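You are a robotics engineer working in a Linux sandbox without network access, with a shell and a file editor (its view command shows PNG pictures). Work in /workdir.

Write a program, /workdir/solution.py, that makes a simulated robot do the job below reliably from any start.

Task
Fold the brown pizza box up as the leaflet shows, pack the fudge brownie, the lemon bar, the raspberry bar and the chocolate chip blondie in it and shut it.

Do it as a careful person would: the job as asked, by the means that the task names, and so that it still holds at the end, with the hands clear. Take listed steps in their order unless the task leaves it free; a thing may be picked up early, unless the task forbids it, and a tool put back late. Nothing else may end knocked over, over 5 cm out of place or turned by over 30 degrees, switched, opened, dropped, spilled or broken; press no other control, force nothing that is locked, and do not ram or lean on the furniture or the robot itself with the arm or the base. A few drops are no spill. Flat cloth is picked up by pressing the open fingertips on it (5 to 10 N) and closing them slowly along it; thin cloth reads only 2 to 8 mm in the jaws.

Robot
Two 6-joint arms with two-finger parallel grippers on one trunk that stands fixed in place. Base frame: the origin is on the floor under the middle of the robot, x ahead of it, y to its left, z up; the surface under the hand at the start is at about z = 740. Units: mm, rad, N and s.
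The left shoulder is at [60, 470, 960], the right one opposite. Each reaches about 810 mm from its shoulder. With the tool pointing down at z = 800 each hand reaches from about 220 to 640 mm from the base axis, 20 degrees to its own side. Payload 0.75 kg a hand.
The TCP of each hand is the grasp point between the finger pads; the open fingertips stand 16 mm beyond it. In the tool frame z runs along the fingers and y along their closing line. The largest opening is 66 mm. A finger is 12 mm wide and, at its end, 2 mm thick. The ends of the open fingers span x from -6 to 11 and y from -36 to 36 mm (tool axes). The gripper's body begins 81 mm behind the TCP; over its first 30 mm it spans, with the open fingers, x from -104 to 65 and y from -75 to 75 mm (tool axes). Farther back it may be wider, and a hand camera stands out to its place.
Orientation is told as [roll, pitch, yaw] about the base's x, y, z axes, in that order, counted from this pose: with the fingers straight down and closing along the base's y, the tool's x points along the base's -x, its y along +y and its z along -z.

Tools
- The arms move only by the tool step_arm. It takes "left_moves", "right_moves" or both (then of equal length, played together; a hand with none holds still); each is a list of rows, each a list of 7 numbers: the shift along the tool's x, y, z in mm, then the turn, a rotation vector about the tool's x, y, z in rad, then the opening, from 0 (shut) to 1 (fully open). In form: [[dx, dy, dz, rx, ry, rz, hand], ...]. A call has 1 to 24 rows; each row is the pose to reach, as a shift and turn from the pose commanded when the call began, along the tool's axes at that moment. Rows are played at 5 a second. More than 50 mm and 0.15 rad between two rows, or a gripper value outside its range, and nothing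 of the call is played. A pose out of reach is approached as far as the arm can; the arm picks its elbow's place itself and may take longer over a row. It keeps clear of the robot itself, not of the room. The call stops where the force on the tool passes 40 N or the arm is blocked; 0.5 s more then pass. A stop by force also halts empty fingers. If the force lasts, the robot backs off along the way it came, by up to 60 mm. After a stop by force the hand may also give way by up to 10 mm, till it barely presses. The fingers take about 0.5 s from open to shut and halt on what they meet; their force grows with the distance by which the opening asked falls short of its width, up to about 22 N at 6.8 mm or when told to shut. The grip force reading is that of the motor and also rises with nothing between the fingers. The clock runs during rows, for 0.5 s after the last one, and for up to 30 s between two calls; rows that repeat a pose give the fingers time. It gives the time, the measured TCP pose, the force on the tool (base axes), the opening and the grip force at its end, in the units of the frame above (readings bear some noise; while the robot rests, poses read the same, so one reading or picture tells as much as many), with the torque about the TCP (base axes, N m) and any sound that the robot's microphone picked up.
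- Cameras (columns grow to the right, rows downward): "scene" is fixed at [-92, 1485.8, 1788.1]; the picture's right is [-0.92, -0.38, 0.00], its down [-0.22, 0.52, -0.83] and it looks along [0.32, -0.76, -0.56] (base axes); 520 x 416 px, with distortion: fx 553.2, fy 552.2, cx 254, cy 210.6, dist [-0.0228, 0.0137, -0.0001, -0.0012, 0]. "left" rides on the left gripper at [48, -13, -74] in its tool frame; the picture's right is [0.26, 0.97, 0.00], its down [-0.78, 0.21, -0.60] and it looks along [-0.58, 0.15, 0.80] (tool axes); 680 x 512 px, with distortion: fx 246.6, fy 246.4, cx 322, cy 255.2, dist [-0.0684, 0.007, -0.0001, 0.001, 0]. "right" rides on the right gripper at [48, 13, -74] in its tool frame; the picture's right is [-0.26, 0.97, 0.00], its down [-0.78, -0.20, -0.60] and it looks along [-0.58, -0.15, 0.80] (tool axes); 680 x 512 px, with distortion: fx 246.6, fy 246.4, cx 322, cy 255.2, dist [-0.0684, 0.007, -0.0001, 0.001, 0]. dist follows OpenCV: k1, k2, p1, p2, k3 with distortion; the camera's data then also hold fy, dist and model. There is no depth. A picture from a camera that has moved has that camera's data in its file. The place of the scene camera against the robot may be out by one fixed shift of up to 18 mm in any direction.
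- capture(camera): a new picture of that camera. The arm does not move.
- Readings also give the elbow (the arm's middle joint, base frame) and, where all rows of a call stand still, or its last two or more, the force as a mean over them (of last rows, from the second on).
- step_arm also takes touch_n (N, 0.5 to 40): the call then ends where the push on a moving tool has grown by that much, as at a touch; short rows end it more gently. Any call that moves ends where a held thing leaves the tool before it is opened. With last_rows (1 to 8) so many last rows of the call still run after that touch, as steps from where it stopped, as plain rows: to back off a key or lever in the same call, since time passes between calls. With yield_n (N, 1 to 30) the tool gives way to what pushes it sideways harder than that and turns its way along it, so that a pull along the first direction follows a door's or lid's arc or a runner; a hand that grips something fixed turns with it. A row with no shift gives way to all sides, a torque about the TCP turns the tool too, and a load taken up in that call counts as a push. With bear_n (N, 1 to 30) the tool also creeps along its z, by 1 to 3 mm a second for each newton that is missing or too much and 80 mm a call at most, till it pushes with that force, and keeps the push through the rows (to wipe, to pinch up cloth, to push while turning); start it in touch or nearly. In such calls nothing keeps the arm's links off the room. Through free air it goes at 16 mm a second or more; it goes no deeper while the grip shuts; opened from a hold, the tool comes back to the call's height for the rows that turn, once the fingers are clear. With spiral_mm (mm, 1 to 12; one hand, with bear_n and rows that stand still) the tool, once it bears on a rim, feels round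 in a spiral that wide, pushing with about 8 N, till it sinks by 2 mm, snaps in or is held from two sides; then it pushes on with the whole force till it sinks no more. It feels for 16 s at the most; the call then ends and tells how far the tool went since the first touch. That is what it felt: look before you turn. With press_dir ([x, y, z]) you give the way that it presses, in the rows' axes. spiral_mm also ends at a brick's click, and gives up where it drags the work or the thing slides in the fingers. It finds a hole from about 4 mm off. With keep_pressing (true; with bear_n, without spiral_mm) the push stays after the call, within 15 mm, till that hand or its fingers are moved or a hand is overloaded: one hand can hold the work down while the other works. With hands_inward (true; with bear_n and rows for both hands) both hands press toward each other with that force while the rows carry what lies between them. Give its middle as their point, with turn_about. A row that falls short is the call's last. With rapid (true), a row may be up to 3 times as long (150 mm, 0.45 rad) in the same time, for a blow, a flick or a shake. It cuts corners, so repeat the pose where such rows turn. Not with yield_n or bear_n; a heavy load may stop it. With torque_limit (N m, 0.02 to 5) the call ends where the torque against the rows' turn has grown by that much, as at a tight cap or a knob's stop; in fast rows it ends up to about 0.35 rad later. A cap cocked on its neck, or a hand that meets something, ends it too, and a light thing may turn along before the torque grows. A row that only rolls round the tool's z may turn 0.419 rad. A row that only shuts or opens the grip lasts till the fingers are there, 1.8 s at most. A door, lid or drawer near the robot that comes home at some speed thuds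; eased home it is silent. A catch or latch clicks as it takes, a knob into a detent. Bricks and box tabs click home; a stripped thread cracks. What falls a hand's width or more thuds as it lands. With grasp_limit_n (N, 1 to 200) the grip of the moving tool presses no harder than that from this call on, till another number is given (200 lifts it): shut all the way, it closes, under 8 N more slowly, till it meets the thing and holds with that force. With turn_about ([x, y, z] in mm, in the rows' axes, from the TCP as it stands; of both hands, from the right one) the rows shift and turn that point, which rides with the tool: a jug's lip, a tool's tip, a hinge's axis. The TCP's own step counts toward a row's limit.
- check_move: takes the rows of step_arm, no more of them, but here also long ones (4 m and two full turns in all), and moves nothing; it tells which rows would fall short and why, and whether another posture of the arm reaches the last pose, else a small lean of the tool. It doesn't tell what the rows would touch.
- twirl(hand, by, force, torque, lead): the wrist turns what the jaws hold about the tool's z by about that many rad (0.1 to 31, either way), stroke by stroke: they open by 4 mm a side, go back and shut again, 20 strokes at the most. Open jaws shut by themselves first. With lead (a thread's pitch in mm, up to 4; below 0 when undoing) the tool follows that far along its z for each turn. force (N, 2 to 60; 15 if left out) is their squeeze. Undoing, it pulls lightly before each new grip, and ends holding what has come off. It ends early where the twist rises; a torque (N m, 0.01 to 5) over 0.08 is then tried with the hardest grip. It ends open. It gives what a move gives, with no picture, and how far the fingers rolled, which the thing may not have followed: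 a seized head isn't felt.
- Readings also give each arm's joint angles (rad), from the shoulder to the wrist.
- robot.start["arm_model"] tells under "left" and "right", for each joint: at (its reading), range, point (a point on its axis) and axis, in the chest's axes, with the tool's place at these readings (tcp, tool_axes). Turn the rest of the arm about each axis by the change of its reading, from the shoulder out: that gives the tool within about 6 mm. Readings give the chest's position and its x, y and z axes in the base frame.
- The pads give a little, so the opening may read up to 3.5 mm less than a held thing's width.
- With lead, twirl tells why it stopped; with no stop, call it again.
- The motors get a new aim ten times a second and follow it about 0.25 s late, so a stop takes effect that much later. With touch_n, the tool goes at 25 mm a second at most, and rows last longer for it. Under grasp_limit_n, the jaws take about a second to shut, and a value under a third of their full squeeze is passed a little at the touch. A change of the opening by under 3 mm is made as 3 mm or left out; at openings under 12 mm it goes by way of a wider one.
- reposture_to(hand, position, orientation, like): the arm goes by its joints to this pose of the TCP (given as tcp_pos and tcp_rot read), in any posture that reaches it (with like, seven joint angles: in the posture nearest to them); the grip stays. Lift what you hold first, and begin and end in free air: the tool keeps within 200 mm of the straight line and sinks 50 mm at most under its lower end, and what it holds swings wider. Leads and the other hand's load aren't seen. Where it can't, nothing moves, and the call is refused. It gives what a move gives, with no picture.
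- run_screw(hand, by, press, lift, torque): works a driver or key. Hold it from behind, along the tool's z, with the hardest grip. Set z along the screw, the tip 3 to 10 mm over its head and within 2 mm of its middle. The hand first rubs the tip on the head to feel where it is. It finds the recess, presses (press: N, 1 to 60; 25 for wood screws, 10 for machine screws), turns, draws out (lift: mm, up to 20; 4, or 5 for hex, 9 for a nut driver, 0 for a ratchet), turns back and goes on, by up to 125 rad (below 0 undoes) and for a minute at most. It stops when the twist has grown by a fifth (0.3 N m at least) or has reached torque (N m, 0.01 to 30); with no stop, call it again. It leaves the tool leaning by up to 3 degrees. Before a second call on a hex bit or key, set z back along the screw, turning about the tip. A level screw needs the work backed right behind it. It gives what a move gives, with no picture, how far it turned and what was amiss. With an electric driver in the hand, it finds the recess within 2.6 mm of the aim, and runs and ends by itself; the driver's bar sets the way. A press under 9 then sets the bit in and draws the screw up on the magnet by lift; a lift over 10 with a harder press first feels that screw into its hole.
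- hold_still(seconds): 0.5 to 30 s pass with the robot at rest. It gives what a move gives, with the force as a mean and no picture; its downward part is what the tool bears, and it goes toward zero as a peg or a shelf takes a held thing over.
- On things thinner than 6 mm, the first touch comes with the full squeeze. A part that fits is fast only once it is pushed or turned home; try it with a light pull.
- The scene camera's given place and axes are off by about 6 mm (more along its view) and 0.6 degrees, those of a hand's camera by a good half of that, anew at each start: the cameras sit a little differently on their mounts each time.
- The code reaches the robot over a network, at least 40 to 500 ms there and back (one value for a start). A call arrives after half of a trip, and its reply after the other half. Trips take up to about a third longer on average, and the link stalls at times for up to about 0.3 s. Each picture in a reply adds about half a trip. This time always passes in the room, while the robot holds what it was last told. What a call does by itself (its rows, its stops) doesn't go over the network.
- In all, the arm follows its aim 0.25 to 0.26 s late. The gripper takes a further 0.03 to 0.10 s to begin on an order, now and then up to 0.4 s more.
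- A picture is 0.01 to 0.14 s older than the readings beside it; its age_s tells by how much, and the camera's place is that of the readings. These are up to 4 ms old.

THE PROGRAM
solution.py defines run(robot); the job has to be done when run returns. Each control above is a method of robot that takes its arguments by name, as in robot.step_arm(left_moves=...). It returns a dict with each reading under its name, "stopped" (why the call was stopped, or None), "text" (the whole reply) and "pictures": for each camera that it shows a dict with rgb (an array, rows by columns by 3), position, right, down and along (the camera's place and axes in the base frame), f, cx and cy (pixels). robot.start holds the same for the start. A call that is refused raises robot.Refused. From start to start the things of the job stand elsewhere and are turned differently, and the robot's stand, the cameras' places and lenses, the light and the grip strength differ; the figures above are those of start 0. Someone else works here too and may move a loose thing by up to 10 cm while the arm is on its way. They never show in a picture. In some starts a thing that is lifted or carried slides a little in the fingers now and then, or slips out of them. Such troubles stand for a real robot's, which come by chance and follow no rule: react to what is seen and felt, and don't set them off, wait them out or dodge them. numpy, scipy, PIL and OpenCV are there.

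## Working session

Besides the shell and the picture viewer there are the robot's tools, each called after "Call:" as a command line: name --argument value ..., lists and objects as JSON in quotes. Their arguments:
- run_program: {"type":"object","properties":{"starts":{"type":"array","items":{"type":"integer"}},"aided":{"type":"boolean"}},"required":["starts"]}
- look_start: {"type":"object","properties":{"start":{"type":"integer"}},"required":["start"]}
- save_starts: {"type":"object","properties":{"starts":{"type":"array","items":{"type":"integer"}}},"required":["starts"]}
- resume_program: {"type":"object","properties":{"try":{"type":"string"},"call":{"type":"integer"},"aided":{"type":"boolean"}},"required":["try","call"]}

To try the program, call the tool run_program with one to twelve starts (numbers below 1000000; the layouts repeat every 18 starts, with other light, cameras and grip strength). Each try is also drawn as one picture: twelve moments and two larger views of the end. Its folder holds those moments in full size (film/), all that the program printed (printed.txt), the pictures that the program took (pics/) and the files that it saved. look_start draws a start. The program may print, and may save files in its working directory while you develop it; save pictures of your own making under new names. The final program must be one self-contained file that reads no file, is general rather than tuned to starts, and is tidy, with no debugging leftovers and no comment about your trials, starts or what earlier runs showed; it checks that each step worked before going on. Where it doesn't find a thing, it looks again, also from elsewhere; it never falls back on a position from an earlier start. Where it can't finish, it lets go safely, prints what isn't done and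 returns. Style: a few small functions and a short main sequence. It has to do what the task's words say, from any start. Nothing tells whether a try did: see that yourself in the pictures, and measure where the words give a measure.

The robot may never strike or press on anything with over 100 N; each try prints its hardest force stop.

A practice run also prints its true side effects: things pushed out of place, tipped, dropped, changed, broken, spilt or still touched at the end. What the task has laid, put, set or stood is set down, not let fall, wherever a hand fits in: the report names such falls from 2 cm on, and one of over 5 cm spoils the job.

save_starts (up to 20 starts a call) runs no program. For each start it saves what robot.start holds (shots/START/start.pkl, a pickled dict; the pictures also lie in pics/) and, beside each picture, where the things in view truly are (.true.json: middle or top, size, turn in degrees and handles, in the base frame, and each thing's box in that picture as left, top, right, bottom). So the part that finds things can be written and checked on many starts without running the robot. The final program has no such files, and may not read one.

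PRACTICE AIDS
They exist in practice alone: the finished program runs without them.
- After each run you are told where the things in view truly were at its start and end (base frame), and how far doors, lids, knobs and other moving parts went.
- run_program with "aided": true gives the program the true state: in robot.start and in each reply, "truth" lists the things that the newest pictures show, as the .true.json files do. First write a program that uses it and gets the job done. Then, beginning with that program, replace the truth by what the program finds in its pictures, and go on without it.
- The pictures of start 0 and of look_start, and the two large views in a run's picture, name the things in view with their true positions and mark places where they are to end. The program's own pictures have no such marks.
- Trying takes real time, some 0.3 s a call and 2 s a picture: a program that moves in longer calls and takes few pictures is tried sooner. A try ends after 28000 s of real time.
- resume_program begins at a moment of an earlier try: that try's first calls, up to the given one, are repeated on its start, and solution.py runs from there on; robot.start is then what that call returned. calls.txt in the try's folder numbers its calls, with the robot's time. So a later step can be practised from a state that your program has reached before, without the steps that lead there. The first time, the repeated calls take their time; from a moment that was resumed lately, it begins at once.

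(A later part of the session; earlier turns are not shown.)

```bash
cd /workdir; cat src/hands.py
```

```text
# ---------------------------------------------------------------- what the hands do to card
SIDES = {-1: 'left', 1: 'right'}


class Jaws:
    """Poses for jaws that close across a line on the box: x outward from the line, z up from the table."""

    def __init__(self, arm, box, point, out):
        self.frame = box.base @ pose(point, np.c_[out, np.cross(Z, out), Z])
        self.out, self.along = self.frame[:3, 0], self.frame[:3, 1]
        self.flip = -1 if cos(heading(self.along) - arm.away(self.frame[:3, 3])) > 0 else 1

    def tip(self, gap):
        """The outer fingertip in the tool's frame; the inner one for a gap below 0."""
        return np.array([0, self.flip * gap / 2, TIP])

    def outer(self, x, z, tilt=0, gap=0):
        """The outer fingertip at (x, z), the hand leaning inward by tilt."""
        return self.frame @ at([x, 0, z], turn(-Y, tilt) @ axes(-Z, self.flip * X), self.tip(gap))

    def inner(self, x, z, tilt, gap):
        return self.outer(x, z, tilt, -gap)

    def inner_x(self, T, gap):
        return xf(inv(self.frame) @ T, self.tip(-gap))[0]


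def steps(start, end, count):
    return np.linspace(start, end, count + 1)[1:]


def watch(right, box):
    """Put the right hand where it sees the box from the front, out of the left hand's way."""
    middle = np.r_[np.clip(box.base[:2, 3], (380, 130), (460, 280)), TABLE]
    right.travel(at(middle + (-60, -340, 230), leaning(42, 80, 15)))
    right.go(right.T, 66, grasp_limit_n=200)


def look(arm, box, point, out, height=115):
    """Find the box from above a point of it, and again from higher up if need be. Gives the jaws' poses there."""
    for lift in (0, 90, 170):
        T = arm.drawn_in(Jaws(arm, box, point, out).outer(10, height + lift))
        if not arm.joints_for([on_way for on_way, _ in arm.line(T)]):
            arm.rise(max(T[2, 3] + 50 - arm.T[2, 3], 0), step=40)
            arm.travel(arm.drawn_in(pose(50 * Z) @ T))
        arm.go(T, 66, step=40, grasp_limit_n=200)
        views = [a.view() for a in (arm, arm.other) if a.gap > 60]
        before = box.base[:3, 3]
        if box.locate(views):
            compare(box, views)  #D
            if norm(box.base[:3, 3] - before) < 50:
                return Jaws(arm, box, point, out)
        else: compare(box, views, 'LOST')  #D
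    raise Trouble('the box is not where it can be seen')


def land(arm, jaws, x, gap, weight, nudge=0):
    """Set the outer fingertip on the table at x and lean till the inner one bears too. Gives that tilt and height."""
    tilt = -4.
    arm.go(jaws.outer(x + nudge, 90, tilt, gap), gap)
    arm.travel(arm.T)
    arm.go(jaws.outer(x + nudge, 8, tilt, gap), step=14)
    if nudge:
        arm.follow(arm.line(jaws.outer(x + nudge, 2, tilt, gap), step=3))
        arm.go(jaws.outer(x, 1.5, tilt, gap), step=3)
    arm.go(jaws.outer(x, -1, tilt, gap), step=4)
    for share in (0.6, 1, 1):
        arm.press([(jaws.outer(x, -0.5, tilt, gap), gap)] * 2, -share * weight * Z, jaws.tip(20))
    while tilt < -1.5 and arm.moment @ jaws.along < 0.004 * arm.force[2]:
        tilt += 0.3
        arm.press([(jaws.outer(x, -0.5, tilt, gap), gap)] * 2, -weight * Z)
    return tilt, -0.5 - gap * sin(tilt)


def drag(arm, box, spot):
    """Slide the blank to a spot with both fingertips pressed on its floor."""
    jaws = look(arm, box, [0, 35, CARD], -Y)
    land(arm, jaws, 33, 66, 14)
    way = np.r_[(spot - box.base)[:2, 3], 0]
    path = arm.line(pose(way + 6 * unit(way)) @ arm.T, step=8)
    for first in range(0, len(path), 6):
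        arm.press(path[first:first + 6], -14 * Z + 5.6 * unit(way))
    box.base = pose(way) @ box.base
    let_up(arm)


def let_up(arm):
    arm.load(-3 * Z)
    arm.go(arm.T, rest=1)
    arm.rise()


def take_wall(arm, box, sx, spot=None):
    """Grip a side wall, which sets it upright, and slide the box by it to a spot."""
    jaws = look(arm, box, [sx * 91.4, 35, 0], sx * X)
    arm.go(jaws.outer(4, 75), 50)
    arm.travel(arm.T)
    arm.go(jaws.outer(4, 24), step=12)
    arm.go(jaws.outer(-2, 24, 5), 0, rest=6, grasp_limit_n=8)
    arm.go(arm.T, rest=4, grasp_limit_n=16)
    if spot is not None:
        goal = spot @ inv(box.base) @ arm.T
        arm.follow([(between(arm.T, goal, t), 0) for t in steps(0, 1, 2 * len(arm.line(goal)))])
        box.base = spot
    trace(arm, 'wall')  #D
    arm.go(arm.T, 30, rest=1)
    arm.rise(70)
    box.expect(SIDES[sx], 88, 5)


def plan_move(arm, box, touches, shove):
    """Where to slide the box for these touches: (bother left, bother saved, spot, wall to take it by or 0)."""
    plans = []
    for sx in [sx for sx, side in SIDES.items() if box[side] > 65] or [0]:
        grip = (arm, (sx * 91.4, 35, 24), -Z)
        spot, left, saved = box.room.best_spot(box, touches + [grip], shove, sx != 0)
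        plans.append((left + arm.strain(box.point(*grip[1])[None], -Z[None])[0], saved, spot, sx))
    return min(plans, key=lambda plan: plan[0])


def make_room(arm, box, touches, shove=pose()):
    """Slide the box to where these touches are in easy reach and nothing is in the way."""
    for _ in range(4):
        left, saved, spot, sx = plan_move(arm, box, touches, shove)
        if saved >= 1.5: print(f'   plan {left:.1f} {saved:.1f}', spot[:2, 3], round(heading(spot[:3, 0])), sx)  #D
        if saved < 1.5:
            break
        take_wall(arm, box, sx, spot) if sx else drag(arm, box, spot)
        look(arm, box, [sx * 91.4, 35, 0], sx * X if sx else -Y)
    box.spot = box.base


def pry(arm, jaws, tilt, z, angle, end, least):
    """Pinch a low panel between its edge and the pinned inner fingertip and tip it up.

    The blank is pushed along a little as the hand leans, which keeps the edge on the outer finger.
    Gives the inner fingertip's place, the tilt, and whether the panel has folded between the jaws.
    """
    def pinch():
        arm.press([(arm.T, max(least, arm.gap - 18))] * 5, -26 * Z, grasp_limit_n=6)
        for _ in range(2):
            rock(tilt + 0.35, 4)

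    def rock(to, rows, squeeze=14):
        nonlocal tilt
        x = jaws.inner_x(arm.T, arm.gap)
        keys = steps((x, tilt), (x - 0.3 * max(to - tilt, 0) - (squeeze > 0 > tilt), to), rows)
        path = [(jaws.inner(u, z, a, arm.gap), max(least, arm.gap - squeeze)) for u, a in keys]
        arm.press(path, -26 * Z - squeeze / 4 * jaws.out, jaws.tip(-60), grasp_limit_n=7.5)
        tilt = to

    if angle < 3:  # Lifted a hair, the edge stays up by a millimetre, and the finger gets a deeper hold.
        level, wide = tilt, arm.gap
        pinch()
        rock(level + 2.3, 3)
        arm.press([(arm.T, min(wide + 3, 66))] * 4, -26 * Z)
        rock(level - 0.2, 3, 0)
    pinch()
    width = arm.gap
    stiff = [(a, 1) for a in np.arange(9, 20, 1.5)] if angle < 6 else [(15, 5)]
    for to, rows in [(2.5, 4), (7.5, 4), *stiff, (24, 6), (36, 9), (end, 7)]:
        rock(to, rows)
        if to in (7.5, 24, end) or arm.gap < width - 11: trace(arm, f'a{tilt:.0f}')  #D
        if arm.gap < width - 11:
            break
    return jaws.inner_x(arm.T, arm.gap), tilt, arm.gap < width - 11 and angle + tilt > 29


def stroke(arm, box, jaws, width, angle, peak, wait, apex=None):
    """Bend a panel once toward `peak` degrees, the inner fingertip pinning the card inside its crease."""
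    reach = apex or width * cos(angle) + CARD / 2 * sin(angle)
    pin = min(63 - reach, 8 if apex else width - 3 if angle > 12 else 12)
    gap, rest = min(66, reach + pin + 4), 180 - peak
    end = 35 if pin > 45 else 40 if pin > 30 else 38 if apex and angle > 15 else 46
    if peak > 90 + end:
        least = (pin * sin(rest) + CARD / 2 * (1 - cos(rest))) / sin(end + rest)
    else:
        least = (pin - width * cos(rest)) * cos(end) + width * sin(rest) * sin(end) + 1
    tilt, z = land(arm, jaws, reach - 4 if apex else gap - pin, gap, 26 if angle < 40 else 18, 12 if apex else 0)
    x = first = jaws.inner_x(arm.T, gap)
    folded = angle > 40
    if not folded:
        x, tilt, folded = pry(arm, jaws, tilt, z, angle, end, least)

    def lean(to, count, weight, **options):
        path = [(jaws.inner(x, z, a, g), g) for a, g in steps((tilt, arm.gap), to, count)]
        arm.press(path, -weight * Z, jaws.tip(-60), **options)
        if to[0] == end: trace(arm, f'f{to[0]:.0f}')  #D
        return to[0]

    if folded:
        half = max(tilt, 0.8 * end), 0.75 * arm.gap + 0.25 * least
        for key in (half, *steps(half, (end, least), 2)):
            tilt = lean(key, 6, 20, grasp_limit_n=14)
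        arm.robot.hold_still(seconds=wait)
    arm.force_trim = 0
    lean((25 if folded else min(tilt, 36), 66), 9 if folded else 3, 10)
    slid = min(x - first + gap - reach - pin, 0) * jaws.out
    back = np.r_[(box.spot - box.base)[:2, 3], 0] - slid
    back *= 50 / max(norm(back), 50)
    if norm(back) > 8:
        arm.press(arm.line(pose(back) @ arm.T, step=7), -12 * Z + 5 * unit(back), jaws.tip(-60))
        slid = slid + back
    box.base = pose(slid) @ box.base
    if apex and angle > 15:
        arm.load(-3 * Z)
        arm.go(arm.T, rest=1)
        arm.load()
        arm.go(arm.T @ pose(-100 * Z), step=10)
    else:
        let_up(arm)


def front_reach(box):
    """How far the front wall's top stands out from its crease."""
    return 53.2 * cos(box['front']) + max(0, 6.6 * cos(box['front'] + box['top'])) + CARD / 2


def crease_needs(arm, point, out, width):
    """The touches of a stroke, and how it shoves the box along."""
    leans = [(arm, point - 20 * out + CARD * Z, sin(tilt) * out - cos(tilt) * Z) for tilt in (29, 46)]
    return [(arm, point + (width + 4) * out, -Z), *leans], pose(-20 * out)


def crease(arm, box, name, width, goal, peak):
    """Work a crease till its panel stays up at the goal by itself, or near it after further strokes."""
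    k = BLANK.names.index(name)
    point, out = np.r_[BLANK.outlines[k][:2].mean(0), 0], np.cross(Z, BLANK.axis[k])
    for tries in range(16):
        if not tries or norm((box.base - box.spot)[:3, 3]) > 40:
            make_room(arm, box, *crease_needs(arm, point, out, width))
        jaws = look(arm, box, point, out)
        angle = box[name] + (box['top'] if name == 'inner' else 0)
        if name == 'front' and box['inner'] + box['top'] < 62:
            raise Trouble('the inner wall has come unfolded')
        if angle > goal:
            return
        if norm((box.base - box.spot)[:3, 3]) > 40:
            continue
        apex = front_reach(box) if name == 'front' else None
        wait = 0.5 if name == 'flap' or angle < 40 and peak > 150 else 25
        stroke(arm, box, jaws, width, angle, peak, wait, apex)
        goal -= 4 * (angle > 60)
        box.expect(name, 55, 30)
        if name in ('inner', 'front'):
            box.expect('top', 4, 1)
        for other, spread in (('inner', 28), ('left', 8), ('right', 8)) if name == 'front' else ():
            box.expect(other, spread=spread)
        for ear in (' front ear', ' back ear') if name in SIDES.values() and angle > 40 else ():
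            box.expect(name + ear, -12, 15)
    raise Trouble(f'the {name} crease does not stay folded')


def fold_sides(left, right, box):
    """Fold up both side walls, first the one that is easier to get at."""
    def bother(sx):
        return plan_move(left, box, *crease_needs(left, sx * 91.4 * X, sx * X, 53))[0]

    for sx in sorted(SIDES, key=bother):
        crease(left, box, SIDES[sx], 53, 84, 162)


def fold_ear(arm, box, sx, sy):
    """Pin the floor with one fingertip in a corner and sweep the ear round with the other."""
    name = SIDES[sx] + (' front ear' if sy < 0 else ' back ear')
    pin = np.array([sx * 76.4, sy * 62.3, CARD])
    for _ in range(4):
        make_room(arm, box, [(arm, pin, -Z), (arm, (sx * 110, sy * 120, CARD), -Z)], at(pin, turn(Z, 7 * sx * sy), pin))
        look(arm, box, [sx * 60, sy * 80, 0], sy * Y, 130)
        if box[name] > 62:
            return
        flip = Jaws(arm, box, pin, sy * Y).flip

        def held(swing, gap, z=-0.5):
            out = np.array([-sx * cos(swing), -sy * sin(swing), 0])
            return box.base @ at(pin + z * Z, turn(np.cross(out, Z), 5) @ axes(-Z, flip * out), (0, -flip * gap / 2, TIP))

        def sweep(keys):
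            for start, end in zip(keys, keys[1:]):
                arm.press([(held(*key), key[1]) for key in steps(start, end, 5)], -16 * Z, (0, -20 * flip, TIP))
                if end[0] in (-85, -46, -120): trace(arm, f'e{-end[0]}')  #D

        arm.travel(held(-146, 66, 90))
        arm.go(held(-146, 66, 8), step=14)
        arm.go(held(-146, 66, -1), step=4)
        for _ in range(2):
            arm.press([(held(-146, 66), 66)] * 2, -16 * Z, (0, -20 * flip, TIP))
        sweep([(-146, 66), (-128, 66), (-110, 60), (-85, 45), (-65, 28), (-46, 15), (-38, 6)])
        trace(arm, 'in')  #D
        arm.robot.hold_still(seconds=30)
        sweep([(-38, arm.gap + 3), (-48, 20), (-62, 30), (-85, 46), (-120, 60)])
        arm.rise(80)
        box.expect(name, 70, 30)
        box.expect(name.split()[0], 76)
    raise Trouble(f'the {name} does not stay folded')


def fold_ears(left, right, box):
    for sy in (-1, 1):
        for sx in SIDES:
            fold_ear(left, box, sx, sy)
```

```bash
cd /workdir; cat src/geo.py src/blank.py src/view.py src/box.py
```

```text
from contextlib import suppress

import cv2
import numpy as np
from numpy.linalg import inv, norm
from scipy.ndimage import map_coordinates
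from scipy.optimize import least_squares
from scipy.spatial.transform import Rotation as Rot

# ---------------------------------------------------------------- geometry (mm and degrees)
X, Y, Z = np.eye(3)
DOWN = np.diag([-1., 1, -1])
TIP = 16.0


def sin(degrees):
    return np.sin(np.radians(degrees))


def cos(degrees):
    return np.cos(np.radians(degrees))


def unit(v):
    v = np.asarray(v, float)
    return v / norm(v, axis=-1, keepdims=True)


def heading(v):
    return np.degrees(np.arctan2(v[1], v[0]))


def pose(p=(0, 0, 0), R=np.eye(3)):
    T = np.eye(4)
    T[:3, :3], T[:3, 3] = R, p
    return T


def turn(axis, degrees):
    return Rot.from_rotvec(np.radians(degrees) * unit(axis)).as_matrix()


def rotvec(R):
    return Rot.from_matrix(R).as_rotvec()


def nudged(v):
    """The pose of a small shift (mm) and turn (degrees)."""
    return pose(v[:3], Rot.from_rotvec(np.radians(v[3:])).as_matrix())


def axes(z, y):
    z = unit(z)
    y = unit(y - z * (z @ y))
    return np.c_[np.cross(y, z), y, z]


def at(p, R, local=(0, 0, TIP)):
    """The pose with these axes whose point `local` lies at p."""
    return pose(np.array(p, float) - R @ local, R)


def between(A, B, t):
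    swing = Rot.from_rotvec(rotvec(A[:3, :3].T @ B[:3, :3]) * t).as_matrix()
    return pose(A[:3, 3] + (B[:3, 3] - A[:3, 3]) * t, A[:3, :3] @ swing)


def xf(T, points):
    return np.asarray(points, float) @ T[:3, :3].T + T[:3, 3]


def nearest_rotation(M):
    u, _, vt = np.linalg.svd(M)
    return u @ vt


def offset(T):
    """The shift (mm) and turn (degrees) of a pose."""
    return np.r_[T[:3, 3], np.degrees(rotvec(T[:3, :3]))]


def leaning(tilt, toward, spin=0):
    """Tool axes with the fingers tilted toward a heading; with no spin the camera is underneath."""
    return turn(Z, toward) @ turn(Y, -tilt) @ turn(Z, spin) @ DOWN


class Trouble(Exception):
    """A step could not be done."""


# ---------------------------------------------------------------- the blank
# Its own frame: x toward the right wall, y toward the lid, z up from the table.
CARD = 2.7


def panel_list():
    """(name, parent, outline laid flat); outlines run anticlockwise and begin with their crease."""
    def mirrored(points, sx, sy=1):
        points = np.array(points, float) * [sx, sy]
        return points if sx * sy > 0 else np.roll(points[::-1], 2, 0)

    def strip(y0, half0, y1, half1):
        return np.sign(y1 - y0) * np.array([(-half0, 0), (half0, 0), (half1, 0), (-half1, 0)]) \
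            + np.outer([y0, y0, y1, y1], [0, 1])

    wall = [(91.4, 93.3), (91.4, -93.3), (144.5, -93.3), (144.5, 93.3)]
    ear = [(94.8, 93.3), (142.7, 93.3), (142.7, 134), (133, 153.8), (94.8, 153.8)]
    wing = [(85.6, 326.6), (85.6, 156.6), (95.6, 157.8), (107.8, 167.8), (121, 185.6), (130.8, 205), (130.8, 305.6)]
    tab = [(66.5, -208.6), (33, -208.6), (34, -211.3), (65.5, -211.3)]
    panels = [('floor', None, strip(-96.5, 91.4, 96.7, 91.4)),
              ('front', 'floor', strip(-96.5, 93, -149.7, 93)),
              ('top', 'front', strip(-149.7, 91, -156.3, 90)),
              ('inner', 'top', strip(-156.3, 88.9, -208.6, 85.3)),
              ('back', 'floor', strip(96.7, 91.4, 149.7, 91.4)),
              ('lid', 'back', strip(149.7, 85.6, 331.8, 85.6)),
              ('flap', 'lid', strip(331.8, 82, 377.6, 70))]
    for side, sx in (('left', -1), ('right', 1)):
        panels += [(side, 'floor', mirrored(wall, sx)),
                   (side + ' front ear', side, mirrored(ear, sx, -1)),
                   (side + ' back ear', side, mirrored(ear, sx)),
                   (side + ' wing', 'lid', mirrored(wing, sx)),
                   (side + ' tab', 'inner', mirrored(tab, sx))]
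    return panels


class Blank:
    """The panels as a tree of hinges, with points along their edges and on their faces."""

    def __init__(self):
        self.names, parents, self.outlines = zip(*panel_list())
        count = len(self.names)
        self.parent = [self.names.index(p) if p else -1 for p in parents]
        self.hinge = np.array([[*o[0], CARD / 2] for o in self.outlines])
        self.axis = np.array([unit([*(o[1] - o[0]), 0]) for o in self.outlines])
        self.moves = np.eye(count, dtype=bool)
        for i in range(1, count):
            self.moves[:, i] |= self.moves[:, self.parent[i]]
        self.sides = np.zeros((count, 3, 7))
        edges = []
        for i, outline in enumerate(self.outlines):
            for k, (a, b) in enumerate(zip(outline, np.roll(outline, -1, 0))):
                along, steps = unit(b - a), int(norm(b - a) / 6)
                out = np.array([along[1], -along[0]])
                self.sides[i, :, k] = [*out, -out @ a]
                edges += [(i, *(a + (b - a) * (j + 0.5) / steps), CARD / 2, *out, 0) for j in range(steps)]
        edges = np.array(edges)
        self.owner, self.point, self.out = edges[:, 0].astype(int), edges[:, 1:4], edges[:, 4:]
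        beside = self.flat_panel(self.point + 0.5 * self.out)
        self.crease = np.where(beside < 0, -1, np.maximum(beside, self.owner))
        grid = np.mgrid[-140:141:14, -203:378:14, 0:1].reshape(3, -1).T + CARD / 2 * Z
        owner = self.flat_panel(grid)
        self.face, self.face_owner = grid[owner >= 0], owner[owner >= 0]

    def within(self, xy):
        """Whether points (panel, point, 2) lie within their panel's outline."""
        return (xy @ self.sides[:, :2] + self.sides[:, 2:]).max(2) <= 0

    def flat_panel(self, points):
        inside = self.within(points[None, :, :2])
        return np.where(inside.any(0), inside.argmax(0), -1)

    def frames(self, base, angles):
        """Where each panel is, for the floor's pose and the creases' angles (degrees)."""
        turns = Rot.from_rotvec(self.axis * np.radians(angles)[:, None]).as_matrix()
        frames = [base]
        for i in range(1, len(self.names)):
            frames.append(frames[self.parent[i]] @ pose(self.hinge[i] - turns[i] @ self.hinge[i], turns[i]))
        return np.array(frames)

    def hits(self, frames, eye, points):
        """How far along each ray from the eye (1 at its point) it meets each panel; inf where it misses."""
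        origin = (eye - frames[:, None, :3, 3]) @ frames[:, :3, :3]
        rays = (points - eye) @ frames[:, :3, :3]
        far = (CARD / 2 - origin[..., 2]) / (rays[..., 2] + 1e-9)
        return np.where(self.within(origin[..., :2] + far[..., None] * rays[..., :2]) & (far > 0), far, np.inf)


def placed(frames, owner, points, shift=1):
    return np.einsum('nij,nj->ni', frames[owner, :3, :3], points) + shift * frames[owner, :3, 3]


# ---------------------------------------------------------------- pictures
BLANK = Blank()
FINGERS = [np.array([(-2, -0.42), (-0.27, -0.35), (-0.26, -0.2), (-0.73, 0.75), (-1.3, 1.5), (-2, 1.5)]),
           np.array([(0.33, -0.2), (1.05, 0.13), (2, 0.2), (2, 1.5), (0.7, 1.5), (0.35, 0.8), (0.22, -0.08)])]


def camera_pose(picture):
    return pose(picture['position'], nearest_rotation(np.c_[picture['right'], picture['down'], picture['along']]))


class View:
    """One picture, freed of its distortion, as maps of what matters for finding card."""

    def __init__(self, picture, camera):
        self.camera = camera
        self.K = np.array([[picture['f'], 0, picture['cx']], [0, picture['f'], picture['cy']], [0, 0, 1.]])
        lens = self.K + np.diag([0, picture['fy'] - picture['f'], 0])
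        self.rgb = cv2.undistort(picture['rgb'].astype(np.float32), lens, np.array(picture['dist']), None, self.K)
        self.T = camera_pose(picture)
        pale = (self.rgb.min(2) > 0.72 * self.rgb.max(2)) & (self.rgb[..., 1] > 110)
        self.rgb /= np.median(self.rgb[pale], 0)
        logs = np.log(cv2.GaussianBlur(self.rgb, (0, 0), 0.8) + 0.04)
        self.warm, self.grey, self.blue = logs[..., 0] - logs[..., 2], logs[..., 1], self.rgb[..., 2]
        hue = (logs[..., 0] - logs[..., 1]) / np.maximum(self.warm, 0.05)
        self.card = np.clip((self.warm - 0.2) / 0.2, 0, 1) * (abs(hue - 0.38) < 0.2)
        hidden = cv2.morphologyEx((self.rgb.max(2) < 0.22).astype(np.uint8), cv2.MORPH_OPEN, np.ones((7, 7)))
        for outline in FINGERS if camera != 'scene' else []:
            corners = outline * [1 if camera == 'left' else -1, 1] * self.K[0, 0] + self.K[:2, 2]
            cv2.fillPoly(hidden, [corners.astype(np.int32)], 1)
        self.clear = 1. - cv2.dilate(hidden, np.ones((7, 7)), borderValue=1)
        self.vote = ((self.card - (self.warm < 0.2)) * self.clear)[::2, ::2]

    def pixels(self, points):
        seen = (points - self.T[:3, 3]) @ self.T[:3, :3]
        return seen[..., :2] / np.maximum(seen[..., 2:], 1) * self.K[0, 0] + self.K[:2, 2]

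    def rays(self, pixels):
        flat = (pixels - self.K[:2, 2]) / self.K[0, 0]
        return flat @ self.T[:3, :2].T + self.T[:3, 2]

    @staticmethod
    def read(image, pixels):
        return map_coordinates(image, [pixels[..., 1], pixels[..., 0]], order=1)

    def cover(self, frames):
        """How many pixels of card the box's silhouette covers, less those of the table."""
        mask = np.zeros(self.vote.shape, np.uint8)
        for frame, outline in zip(frames, BLANK.outlines):
            corners = self.pixels(xf(frame, np.c_[outline, np.full(len(outline), CARD / 2)]))
            cv2.fillConvexPoly(mask, (corners.clip(-4000, 4000) * 4).astype(np.int32), 1, shift=3)
        return 4 * self.vote[mask > 0].sum()

    def edges(self, frames, angles, chosen):
        """Of the chosen edge points those in sight: (index, place, pixel, outward normal, against the table?)."""
        index = np.flatnonzero(chosen)
        owner, eye = BLANK.owner[index], self.T[:3, 3]
        point, out = placed(frames, owner, BLANK.point[index]), placed(frames, owner, BLANK.out[index], 0)
        face, crease = frames[owner, :3, 2], BLANK.crease[index]
        side = unit(np.cross(np.cross(face, out), point - eye))
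        side *= np.where((side * out).sum(1) < 0, -1, 1)[:, None]
        pixel = self.pixels(point)
        normal = unit(side @ self.T[:3, :2])
        rim = point + CARD / 2 * np.where(crease[:, None] < 0, np.sign((side * face).sum(1))[:, None] * face, side)
        beyond = eye + self.rays(self.pixels(rim) + 3 * normal)
        outline = np.isinf(BLANK.hits(frames, eye, beyond).min(0))
        covered = (1 - BLANK.hits(frames, eye, point).min(0)) * norm(point - eye, axis=1) > 5
        keep = ~covered & (self.read(self.clear, pixel) > 0.99) & (outline | (crease < 0) | (abs(angles[crease]) > 30))
        keep &= ~outline | (self.read(self.grey, self.pixels(rim) + 7 * normal) > -0.55)
        point = np.where(outline[:, None], rim, point)[keep]
        return index[keep], point, self.pixels(point), normal[keep], outline[keep]

    def strength(self, pixel, normal, outline, reach):
        """How much it looks like the edge (0 to 1) at each half pixel along each normal."""
        steps = np.arange(-reach - 3, reach + 3.1, 0.5)
        along = np.array([-2.5, 0, 2.5])[:, None, None, None] * (normal @ [[0, 1], [-1, 0]])[:, None]
        line = pixel[:, None] + steps[:, None] * normal[:, None]
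        blue, grey = (self.read(image, line + along).mean(0) for image in (self.blue, self.grey))
        warm, clear = self.read(self.warm, line), self.read(self.clear, line)

        def rise(values, half):
            return values[:, 6 + half:values.shape[1] - 6 + half] - values[:, 6 - half:values.shape[1] - 6 - half]

        against = rise(blue, 2).clip(0) / 0.25 * np.clip(-rise(warm, 5) / 0.25, 0, 1)
        shade = sum(abs(rise(np.roll(grey, k, 1), 2)) for k in (-3, -1, 1, 3)) / 4 / 0.12
        value = np.where(outline[:, None], against, shade) * clear[:, 6:-6]
        return steps[6:-6], value / (1 + value)

    def matches(self, frames, angles, chosen, reach):
        """Edge points in sight with the offset (pixels) of the edge found near each, and its strength."""
        index, point, pixel, normal, outline = self.edges(frames, angles, chosen)
        steps, value = self.strength(pixel, normal, outline, reach)
        best = (value * (1 - 0.4 * (steps / reach) ** 2)).argmax(1)
        top = value[np.arange(len(best)), best]
        peak = (value - 0.75 * top[:, None]).clip(0) * (abs(steps - steps[best, None]) < 2.2)
        return index, point, normal, outline, peak @ steps / (peak.sum(1) + 1e-9), top


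# ---------------------------------------------------------------- finding the box
TABLE = 740.0
EVERY_EDGE = np.ones(len(BLANK.owner), bool)


def on_table(x, y, yaw):
    return pose([x, y, TABLE], turn(Z, yaw))


def slide_to_fit(views, base, angles, span, swing):
    """Shift and turn the box on the table till card is where it should be and table is round it."""
    frames = BLANK.frames(base, angles)
    card = placed(frames, BLANK.face_owner, BLANK.face)
    around = xf(base, np.mgrid[-200:201:20, -270:440:20, 0:1].reshape(3, -1).T)
    tests = []
    for view in views:
        bare = around[np.isinf(BLANK.hits(frames, view.T[:3, 3], around).min(0))]
        tests.append((view, cv2.GaussianBlur((view.card - 0.5) * view.clear, (0, 0), 2.5),
                      xf(inv(base), np.r_[card, bare]), np.r_[np.ones(len(card)), -np.ones(len(bare))]))

    def score(B):
        return sum(view.read(image, view.pixels(xf(B, points))) @ signs for view, image, points, signs in tests)

    count = 4 if span > 60 else 2
    step = np.array([span, span, swing]) / count
    while step[0] > 2.5:
        moves = np.mgrid[(slice(-count, count + 1),) * 3].reshape(3, -1).T * step
        base = max((base @ pose([x, y, 0], turn(Z, yaw)) for x, y, yaw in moves), key=score)
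        step, count = step / 2, 2 if step[0] > 12 else 1
    return base


def fit_edges(views, base, angles, expected, spread, slack, reaches, chosen=EVERY_EDGE):
    """Refine the box's pose and creases on its edges; also how sure that is, and what share of them is found."""
    start, prior = base, 1 / np.r_[slack, spread] ** 2
    for reach in reaches:
        frames = BLANK.frames(base, angles)
        pivots = np.r_[[base[:3, 3]] * 3, placed(frames, np.arange(len(angles)), BLANK.hinge)]
        pins = np.radians(np.r_[base[:3, :3].T, placed(frames, np.arange(len(angles)), BLANK.axis, 0)])
        found = []
        for view in views:
            index, point, normal, outline, miss, strength = view.matches(frames, angles, chosen, reach)
            slope = np.stack([((view.pixels(point + 0.1 * e) - view.pixels(point)) * normal).sum(1) * 10
                              for e in (X, Y, Z)], 1)
            turning = np.einsum('nkj,nj->nk', np.cross(pins, point[:, None] - pivots), slope)
            turning[:, 3:] *= BLANK.moves[:, BLANK.owner[index]].T
            found.append((np.c_[slope @ base[:3, :3], turning], miss, strength > 0.3, outline))
        J, miss, good, outline = map(np.concatenate, zip(*found))
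        noise, change = np.where(outline, 1.15, 2.8), np.zeros(len(prior))
        for _ in range(3):
            weight = good / noise ** 2 / (1 + ((miss - J @ change) / (noise * (0.2 * reach + 0.3))) ** 2)
            sureness = J.T * weight @ J + np.diag(prior)
            pull = np.r_[offset(inv(base) @ start), expected - angles] * prior
            change = np.linalg.solve(sureness, J.T @ (weight * miss) + pull)
        base, angles = base @ nudged(change[:6]), angles + change[6:]
    return base, angles, sureness, (good & outline & (abs(miss) < 1.2)).sum() / max(outline.sum(), 80)


def scan_crease(views, base, angles, k, expected, spread):
    """The angle of crease k at which the panels that it carries best match the pictures."""
    def score(angle):
        tried = np.where(np.arange(len(angles)) == k, angle, angles)
        frames = BLANK.frames(base, tried)
        total = -2 * ((angle - expected) / spread) ** 2
        for view in views:
            _, _, pixel, normal, outline = view.edges(frames, tried, BLANK.moves[k, BLANK.owner])
            total += (view.strength(pixel, normal, outline, 2)[1].max(1) - 0.36) @ (1 + outline) + view.cover(frames) / 150
        return total

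    lowest = -50 if 'ear' in BLANK.names[k] else -3
    return max(np.arange(max(expected - 2.5 * spread, lowest), min(expected + 2.5 * spread, 130), 2.5), key=score)


class Box:
    """What is known of the box: the pose of its floor and the angle of each crease."""

    def __init__(self):
        self.base = self.spot = on_table(430, 220, 0)
        self.room = None
        self.angles, self.spread = np.zeros(len(BLANK.names)), np.full(len(BLANK.names), 0.2)

    def __getitem__(self, name):
        return self.angles[BLANK.names.index(name)]

    @property
    def yaw(self):
        return heading(self.base[:3, 0])

    def point(self, *local):
        return xf(self.base, local)

    def expect(self, name, angle=None, spread=8):
        k = BLANK.names.index(name)
        self.angles[k], self.spread[k] = self.angles[k] if angle is None else angle, spread

    def fit(self, views, span, swing, spread):
        """The box as pictures show it this near to where it was: (share of its edges found, pose, angles, their spread)."""
        slack, open_ = [30, 30, 0.6, 0.15, 0.15, 10], np.flatnonzero(spread > 6)
        base = slide_to_fit(views, on_table(*self.base[:2, 3], self.yaw), self.angles, span, swing)
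        settled = ~BLANK.moves[open_].any(0)[BLANK.owner]
        base, angles, _, _ = fit_edges(views, base, self.angles, self.angles, spread, slack, (10, 5, 3), settled)
        for k in 2 * sorted(open_, key=lambda k: -spread[k]):
            angles[k] = scan_crease(views, base, angles, k, self.angles[k], spread[k])
        base, angles, sureness, share = fit_edges(views, base, angles, self.angles, spread, slack, (5, 3, 2, 2))
        return share, base, angles, np.hypot(np.sqrt(np.diag(inv(sureness)))[6:], np.where(spread > 0.3, 3, 0))

    def locate(self, views):
        """Update from pictures, if the box is found in them. Where they fit badly, more may have changed."""
        self.before = self.base, self.angles.copy(), self.spread.copy()  #D
        doubt = np.where(self.spread > 0.3, np.maximum(self.spread, 16), self.spread)
        best = self.fit(views, 24, 8, self.spread)
        self.share = best[0]; self.alt = ''  #D
        for wider in ((130, 40, self.spread), (24, 8, doubt)):
            if best[0] < 0.7:
                best = max(best, self.fit(views, *wider), key=lambda fit: fit[0] + 0.08 * (fit is best))
                self.alt += f'>{best[0]:.2f}'  #D
        if best[0] > 0.55:
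            _, self.base, self.angles, self.spread = best
        return best[0] > 0.55
```

```bash
cd /workdir; cat src/arm.py src/room.py src/survey.py
```

```text
# ---------------------------------------------------------------- the arms
JOINTS = [0, 1, 3, 4, 5, 6]
# Likely size of an arm's errors: base (6), joint zeros (6), link lengths (15), camera mount (6).
ARM_ERROR = np.r_[[3.8] * 3, [0.33] * 3, 0.45, 0.35, 0.25, 1.5, 1.6, 1.9, [0.4] * 15, [2.8] * 3, [0.25] * 3]


class Chain:
    """An arm's kinematics, with given errors."""

    def __init__(self, model, chest, error=np.zeros(33)):
        base = pose(chest) @ nudged(error[:6])
        shifts = np.cumsum(np.r_[0, 0, 0, error[12:27]].reshape(6, 3), 0)
        self.axis = unit(np.array(model['axis'])[JOINTS]) @ base[:3, :3].T
        self.point = xf(base, np.array(model['point'])[JOINTS] + shifts)
        self.zero = np.array(model['at'])[JOINTS] - np.radians(error[6:12])
        self.limits = np.array(model['range'])[JOINTS].T
        self.home = base @ pose(model['tcp'] + shifts[-1], nearest_rotation(np.array(model['tool_axes']).T))
        self.camera_error = nudged(error[27:])

    def links(self, q):
        """The tool's pose, and each joint's axis with a point on it."""
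        turns = Rot.from_rotvec(self.axis * (q - self.zero)[:, None]).as_matrix()
        R, t, lines = np.eye(3), np.zeros(3), []
        for axis, point, turned in zip(self.axis, self.point, turns):
            lines.append((R @ axis, R @ point + t))
            t, R = t + R @ (point - turned @ point), R @ turned
        return (pose(t, R) @ self.home, *np.swapaxes(lines, 0, 1))

    def tool(self, q):
        return self.links(q)[0]

    def torques(self, q, force, point):
        """Joint torques (N m) to hold the arm up, and to exert a force at a point of the tool."""
        T, axis, on = self.links(q)
        masses = [(on[2], 2), (on[4], 5), (xf(T, -120 * Z), 6)]
        weight = sum((axis * np.cross(p - on, -9.81 * Z)).sum(1) * (np.arange(6) < n) for p, n in masses)
        return weight / 1000, (axis * np.cross(xf(T, point) - on, force)).sum(1) / 1000

    def solve(self, T, q):
        """The joint angles for a pose, starting from q; None if it is out of reach."""
        for _ in range(40):
            now, axis, on = self.links(q)
            miss = np.r_[T[:3, 3] - now[:3, 3], 200 * rotvec(T[:3, :3] @ now[:3, :3].T)]
            if norm(miss) < 0.02:
                break
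            J = np.c_[np.cross(axis, now[:3, 3] - on), 200 * axis].T
            step = np.linalg.solve(J.T @ J + 4 * np.eye(6), J.T @ miss)
            q = np.clip(q + step * min(1, 0.4 / abs(step).max()), *self.limits)
        return q if norm(miss) < 0.5 else None


class Arm:
    """Moves one hand to true poses, leading the command by what friction, weight and load take."""

    def __init__(self, robot, hand):
        self.robot, self.hand, self.other, self.clicks = robot, hand, None, 0
        self.model = robot.start['arm_model'][hand], robot.start['chest position']
        self.told = self.true = Chain(*self.model)
        self.mount = inv(self.told.home) @ camera_pose(robot.start['pictures'][hand])
        self.note(robot.start)
        self.q, self.lean, self.opening = self.q_read, np.zeros(6), self.gap
        self.force_asked, self.force_point, self.force_trim = np.zeros(3), np.zeros(3), 0
        self.command = self.aim()

    def note(self, reply):
        def read(name):
            return np.array(reply[f'{self.hand}_{name}'])

        self.reading = pose(read('tcp_pos'), Rot.from_euler('xyz', read('tcp_rot')).as_matrix() @ DOWN)
        joints = read('joint angles')[JOINTS]
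        solved = self.told.solve(self.reading, joints)
        self.q_read = joints if solved is None else solved
        self.force, self.moment, self.gap = read('contact_force'), read('moment'), float(read('finger_gap'))
        self.clicks += reply.get('text', '').count('click')

    @property
    def T(self):
        return self.true.tool(self.q)

    def away(self, point):
        """The heading from the shoulder to a point."""
        return heading(point - self.true.point[1])

    def strain(self, tips, pointing):
        """How awkward it is to have the fingertips there: too far out, too near in, or the wrist too straight."""
        wrist = tips - 216 * pointing - self.true.point[1]
        out = norm(wrist[:, :2], axis=1)
        slope = np.arctan2(wrist[:, 2], out) - np.arccos(np.minimum(norm(wrist, axis=1) / 606, 1))
        forearm = np.c_[wrist[:, :2] * (np.cos(slope) / out)[:, None], np.sin(slope)]
        bend = np.degrees(np.arccos(np.clip((forearm * pointing).sum(1), -1, 1)))
        far = np.hypot(out - 302, wrist[:, 2] - 47) - 268
        near = np.maximum(310 - norm((tips - self.true.point[1])[:, :2], axis=1), 280 - tips[:, 0])
        near = np.maximum(near, 270 - tips[:, 0] + 216 * pointing[:, 0] * (pointing[:, 2] > -0.6))
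        return (np.array([far / 8, near / 10, (26 - bend) / 5]).clip(0) ** 2).sum(0)

    def aim(self):
        weight, load = self.told.torques(self.q, self.force_asked, self.force_point)
        friction = [3, 7.7, 5, 3.3, 4.5, 3.5] + abs(weight - load) * [0, 1.1, 0.7, 0, 0, 0]
        lead = [0, -2.2, -0.6, 0, 0, 0] - weight * [0, 2, 1.1, 10, 5.7, 0] + load * [5, 5.6, 3, 11, 7, 30]
        return self.told.tool(self.q + (lead + self.lean * friction) / 1000)

    def line(self, T, opening=None, step=20):
        """A straight path from where the hand is, as (pose, opening in mm) for each row."""
        start, opening = self.T, self.opening if opening is None else opening
        move = offset(inv(start) @ T)
        rows = int(max(norm(move[:3]) / step, norm(move[3:]) / 7)) + 1
        return [(between(start, T, (i + 1) / rows), opening) for i in range(rows)]

    def joints_for(self, poses):
        """The joint angles for poses in a row; None if one is out of reach."""
        joints = [self.q]
        for T in poses:
            joints.append(self.true.solve(T, joints[-1]))
            if joints[-1] is None:
                return None
        return joints[1:]

    def commands(self, path):
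        joints, commands, last = self.joints_for([T for T, _ in path]), [], self.command
        if not joints:
            raise Trouble(f'the {self.hand} hand cannot reach {path[-1][0][:3, 3].round()}')
        for q, (_, opening) in zip(joints, path):
            self.lean, self.q, self.opening = np.clip(self.lean + (q - self.q) / 0.002, -1, 1), q, opening
            aim = self.aim()
            move = offset(inv(last) @ aim)
            rows = int(max(norm(move[:3]) / 48, norm(move[3:]) / 8.3)) + 1
            commands += [(between(last, aim, (i + 1) / rows), opening) for i in range(rows)]
            last = aim
        return commands

    def rows(self, commands):
        moves = [(inv(self.command) @ T, opening) for T, opening in commands]
        self.command = commands[-1][0]
        return [np.r_[T[:3, 3], rotvec(T[:3, :3]), np.clip(opening / 66, 0, 1)].tolist() for T, opening in moves]

    def follow(self, path, **options):
        return play({self: path}, **options)

    def go(self, T, opening=None, step=20, rest=0, **options):
        path = self.line(T, opening, step)
        return self.follow(path + path[-1:] * rest, **options)

    def load(self, force=(0, 0, 0), point=(0, 0, TIP)):
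        """From the next move on, exert this force at this point of the tool."""
        self.force_asked, self.force_point = np.array(force, float), point
        self.force_trim *= any(force)

    def press(self, path, force, point=(0, 0, TIP), **options):
        """Follow a path while pushing; the downward push is trimmed by what is felt."""
        self.load(force + self.force_trim * Z, point)
        reply = self.follow(path, **options)
        if not reply['stopped']:
            self.force_trim += np.clip(0.7 * (force[2] + self.force[2]), -5, 5)
        return reply

    def posture(self, T):
        """The joint angles with the least twisted wrist for a pose; None if it is out of reach."""
        seeds = [np.array([np.radians(self.away(T[:3, 3])), 0.5, 1, roll, bend, -roll])
                 for roll in (0, -1.2, 1.2) for bend in (0.8, -0.6)]
        found = [q for q in (self.true.solve(T, seed) for seed in [self.q] + seeds) if q is not None]
        return min(found, key=lambda q: abs(q[3]) + abs(q[5]) + 0.1 * abs(q - self.q).sum(), default=None)

    def travel(self, T, tries=3):
        """Go by the joints through free air; this also puts the robot's aim in step with ours."""
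        q, before = self.posture(T), (self.lean, self.q, self.command)
        if q is None or not tries:
            raise Trouble(f'the {self.hand} hand cannot reach {T[:3, 3].round()}')
        self.load()
        self.lean, self.q = np.clip(self.lean + (q - self.q) / 0.002, -1, 1), q
        self.command = self.aim()
        angles = Rot.from_matrix(self.command[:3, :3] @ DOWN).as_euler('xyz')
        try:
            take_in([self], self.robot.reposture_to(hand=self.hand, position=self.command[:3, 3].tolist(),
                                                    orientation=angles.tolist(), like=np.insert(q, 2, 0).tolist()))
        except self.robot.Refused:
            print('   refused travel', self.hand, T[:3, 3])  #D
            self.lean, self.q, self.command = before
            self.rise(35)
            self.travel(T, tries - 1)

    def drawn_in(self, T):
        """The pose, shifted level toward the shoulder if it is too far out for its height."""
        wrist = xf(T, -200 * Z) - self.true.point[1]
        spare = np.sqrt(592 ** 2 - wrist[2] ** 2) / norm(wrist[:2]) - 1
        return pose(min(spare, 0) * wrist * (1, 1, 0)) @ T

    def rise(self, height=75, opening=None, step=14):
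        self.load()
        self.go(self.drawn_in(pose(height * Z) @ self.T), opening, step)

    def view(self):
        """A picture from this hand, placed by the arm's true kinematics."""
        view = View(self.robot.capture(camera=self.hand)['pictures'][self.hand], self.hand)
        told = pose(self.reading[:3, 3], view.T[:3, :3] @ self.mount[:3, :3].T)
        q = self.told.solve(told, self.q_read)
        view.q = self.q_read if q is None else q
        view.T = self.camera(self.true, view.q)
        return view

    def camera(self, chain, q):
        return chain.tool(q) @ self.mount @ chain.camera_error


def take_in(moved, reply):
    """Note a reply's readings; a stop leaves both arms aiming at where they are."""
    for arm in (moved[0], moved[0].other):
        arm.note(reply)
        if reply['stopped']:
            arm.lean, arm.command = np.zeros(6), arm.reading
            arm.q = arm.q_read if arm in moved else arm.q
        elif f'{arm.hand} hand out of reach' in reply['text']:
            arm.q = arm.q_read
            arm.command = arm.aim()
    extras(reply)  #D


def play(paths, **options):
    """Play the arms' paths together, up to a stop."""
    commands = {arm: arm.commands(path) for arm, path in paths.items()}
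    count = max(map(len, commands.values()))
    for first in range(0, count, 24):
        rows = {f'{arm.hand}_moves': arm.rows((list_ + list_[-1:] * count)[first:min(first + 24, count)])
                for arm, list_ in commands.items()}
        reply = next(iter(paths)).robot.step_arm(**rows, **options)
        take_in(list(paths), reply)
        if reply['stopped']:
            break
    return reply


# ---------------------------------------------------------------- room to work in
def from_above(views, points, bias=4):
    """The colours of points (rows, columns, 3), mostly from the pictures that look straight down on them."""
    total, colour = 1e-15, 0
    for view in views:
        pixels, rays = view.pixels(points), unit(points - view.T[:3, 3])
        weight = (rays[..., 2:] ** bias) * ((view.read(view.clear, pixels) > 0.99) & (rays @ view.T[:3, 2] > 0.3))[..., None]
        total = total + weight
        colour = colour + weight * np.stack([view.read(view.rgb[..., k], pixels) for k in range(3)], -1)
    return (colour / total).astype(np.float32)


def square(size):
    return np.ones((size, size), np.uint8)


def spread(spots, points, shift=1):
    return np.einsum('sij,nj->sni', spots[:, :3, :3], points) + shift * spots[:, None, :3, 3]


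class Room:
    """The table's front edge, and how far each place is from the things that stand about."""

    CELLS = np.mgrid[100:800:4, -500:900:4, TABLE:TABLE + 1].T[0].swapaxes(0, 1)

    def __init__(self, views, box):
        colour = from_above(views, self.CELLS)
        green = colour[..., 1]
        bare = (colour.min(2) > 0.8 * colour.max(2)) & (green > 0.72)
        bare &= green > 0.9 * cv2.morphologyEx(green, cv2.MORPH_CLOSE, square(5))
        card = BLANK.flat_panel(xf(inv(box.base), self.CELLS).reshape(-1, 3)).reshape(bare.shape) >= 0
        card = cv2.dilate(card.astype(np.uint8), square(5)) > 0
        x = self.CELLS[..., 0]
        ahead = ~card & (abs(self.CELLS[..., 1] - 200) < 400)
        self.edge = x[np.argmax((bare & ahead).sum(1) > 0.7 * ahead.sum(1)), 0]
        taken = (~bare & ~card & (x > self.edge + 24)).astype(np.uint8)
        _, label, stats, _ = cv2.connectedComponentsWithStats(taken)
        taken = cv2.morphologyEx(taken * (stats[label, cv2.CC_STAT_AREA] > 8), cv2.MORPH_CLOSE, square(9))
        taken |= np.maximum.accumulate(taken * (x > 500))
        self.gaps = 4 * (cv2.distanceTransform(1 - taken, cv2.DIST_L2, 5) - cv2.distanceTransform(taken, cv2.DIST_L2, 5))

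    def clearance(self, points):
        cells = (points[..., :2] - self.CELLS[0, 0, :2]) / 4
        return map_coordinates(self.gaps, [cells[..., 0], cells[..., 1]], order=1, mode='nearest')

    def keep_free(self, point, radius):
        self.gaps = np.minimum(self.gaps, norm((self.CELLS - point)[..., :2], axis=2) - radius)

    def crowding(self, box, spots, shove=pose()):
        """How badly the card, lying at each spot and shoved along, crowds the things around it."""
        card = placed(BLANK.frames(np.eye(4), box.angles), BLANK.owner, BLANK.point)[BLANK.crease < 0][::3]
        card = card[card[:, 2] < 70]
        return (14 - self.clearance(spread(spots, np.r_[card, xf(shove, card)])).min(1)).clip(0) ** 2 / 64

    def best_spot(self, box, touches, shove, turning):
        """The best spot near the box for touches (arm, tip, pointing), and how much bother it has and saves."""
        yaws = np.arange(-30, 31, 5) if turning else []
        spots = np.array([box.base] + [on_table(x, y, yaw) for x in range(320, 541, 10) for y in range(60, 341, 10)
                                       for yaw in [box.yaw, *yaws]])
        bother = self.crowding(box, spots, shove)
        bother += norm((spots - box.base) @ np.transpose([(0, -200, 0, 1), (0, 350, 0, 1)]), axis=1).mean(1) / 150
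        for arm, tip, pointing in touches:
            tips = spread(spots, [tip])[:, 0]
            bother += arm.strain(tips, spread(spots, [pointing], 0)[:, 0])
            if tip[2] < 1:
                bother += (np.maximum(22 - self.clearance(tips), self.edge + 20 - tips[:, 0]).clip(0) / 5) ** 2
        for k in bother.argsort()[:60]:
            way = self.crowding(box, np.array([between(box.base, spots[k], t) for t in np.linspace(0, 1, 6)]))
            bother[k] += way.max() - max(way[0], way[-1])
        return spots[bother.argmin()], bother.min(), bother[0] - bother.min()


# ---------------------------------------------------------------- calibrating the arms on the flat blank
# Fingertip place over the blank's middle (x, y, z), then tilt, its heading and spin.
SURVEY = {'left': [(10, 210, 250, 20, -60, 20), (-30, 230, 160, 40, 100, 130), (10, -20, 180, 50, 60, -160),
                   (-100, -90, 140, 35, 0, 10), (-130, 110, 240, 45, -140, -170), (60, -20, 140, 40, -100, 150)],
          'right': [(-140, -150, 140, 45, 90, -40), (-90, -260, 150, 30, 20, 110), (-50, -260, 200, 60, 80, 40),
                    (-130, -220, 160, 40, 140, -160), (-50, -320, 240, 55, 80, -180)]}
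ASIDE = {'left': at([350, 520, 1040], DOWN), 'right': at([350, -330, 1040], DOWN)}


def sight_flat(view, base, span, swing):
    """Where the flat blank lies for a camera whose place is in doubt, and how surely; None if it is not found."""
    flat = np.zeros(len(BLANK.names))
    base = slide_to_fit([view], base, flat, span, swing)
    base, _, sureness, share = fit_edges([view], base, flat, flat, flat + 0.01, [30, 30, 30, 5, 5, 5], (14, 9, 6, 3, 2, 2))
    return (base, sureness[:6, :6]) if share > 0.62 else None


def calibrate(arms, sights, base):
    """Fit both arms' errors and the blank's place to the sights; tells how far each sight is from agreeing."""
    def chains(x):
        return {arm: Chain(*arm.model, error * ARM_ERROR) for arm, error in zip(arms, x[3:].reshape(2, -1))}

    def misfit(x):
        true, lying = chains(x), base @ pose([*x[:2], 0], turn(Z, x[2]))
        return np.array([weight @ offset(inv(arm.camera(true[arm], q) @ seen) @ lying) for arm, q, seen, weight in sights])

    x = least_squares(lambda x: np.r_[np.arcsinh(misfit(x).ravel() / 2) * 2, x[3:]], np.zeros(69), method='lm').x
    for arm, chain in chains(x).items():
        arm.true = chain
    return base @ pose([*x[:2], 0], turn(Z, x[2])), norm(misfit(x), axis=1)


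def survey(arms, box):
    """Look at the blank from many sides, to learn where it and the hands truly are. Gives the pictures."""
    arms[1].travel(ASIDE['right'])
    for _ in range(3):
        scene = View(arms[0].robot.capture(camera='scene')['pictures']['scene'], 'scene')
        box.base = slide_to_fit([scene], on_table(430, 220, 0), box.angles, 240, 48)
        middle = np.r_[np.clip(box.base[:2, 3], (370, 150), (450, 290)), TABLE]
        views, sights = [], []
        for arm in arms:
            for T in [at(middle + place[:3], leaning(*place[3:])) for place in SURVEY[arm.hand]] + [ASIDE[arm.hand]]:
                arm.travel(T)
                arm.go(arm.T)
                view = arm.view()
                views.append((arm, view))
                found = T is not ASIDE[arm.hand] and (sight_flat(view, box.base, 30, 6) or sight_flat(view, box.base, 130, 30))
                if found:
                    doubt = inv(found[1]) + np.diag([0.15] * 3 + [0.02] * 3) ** 2
                    sights.append((arm, view.q, inv(view.T) @ found[0], np.linalg.cholesky(inv(doubt)).T))
        while len(sights) >= 9:
            box.base, misfit = calibrate(arms, sights, box.base)
            print('misfit', misfit)  #D
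            if misfit.max() < 8:
                for arm, view in views:
                    view.T = arm.camera(arm.true, view.q)
                return [view for _, view in views]
            del sights[misfit.argmax()]
    raise Trouble('the flat box is not found')
```

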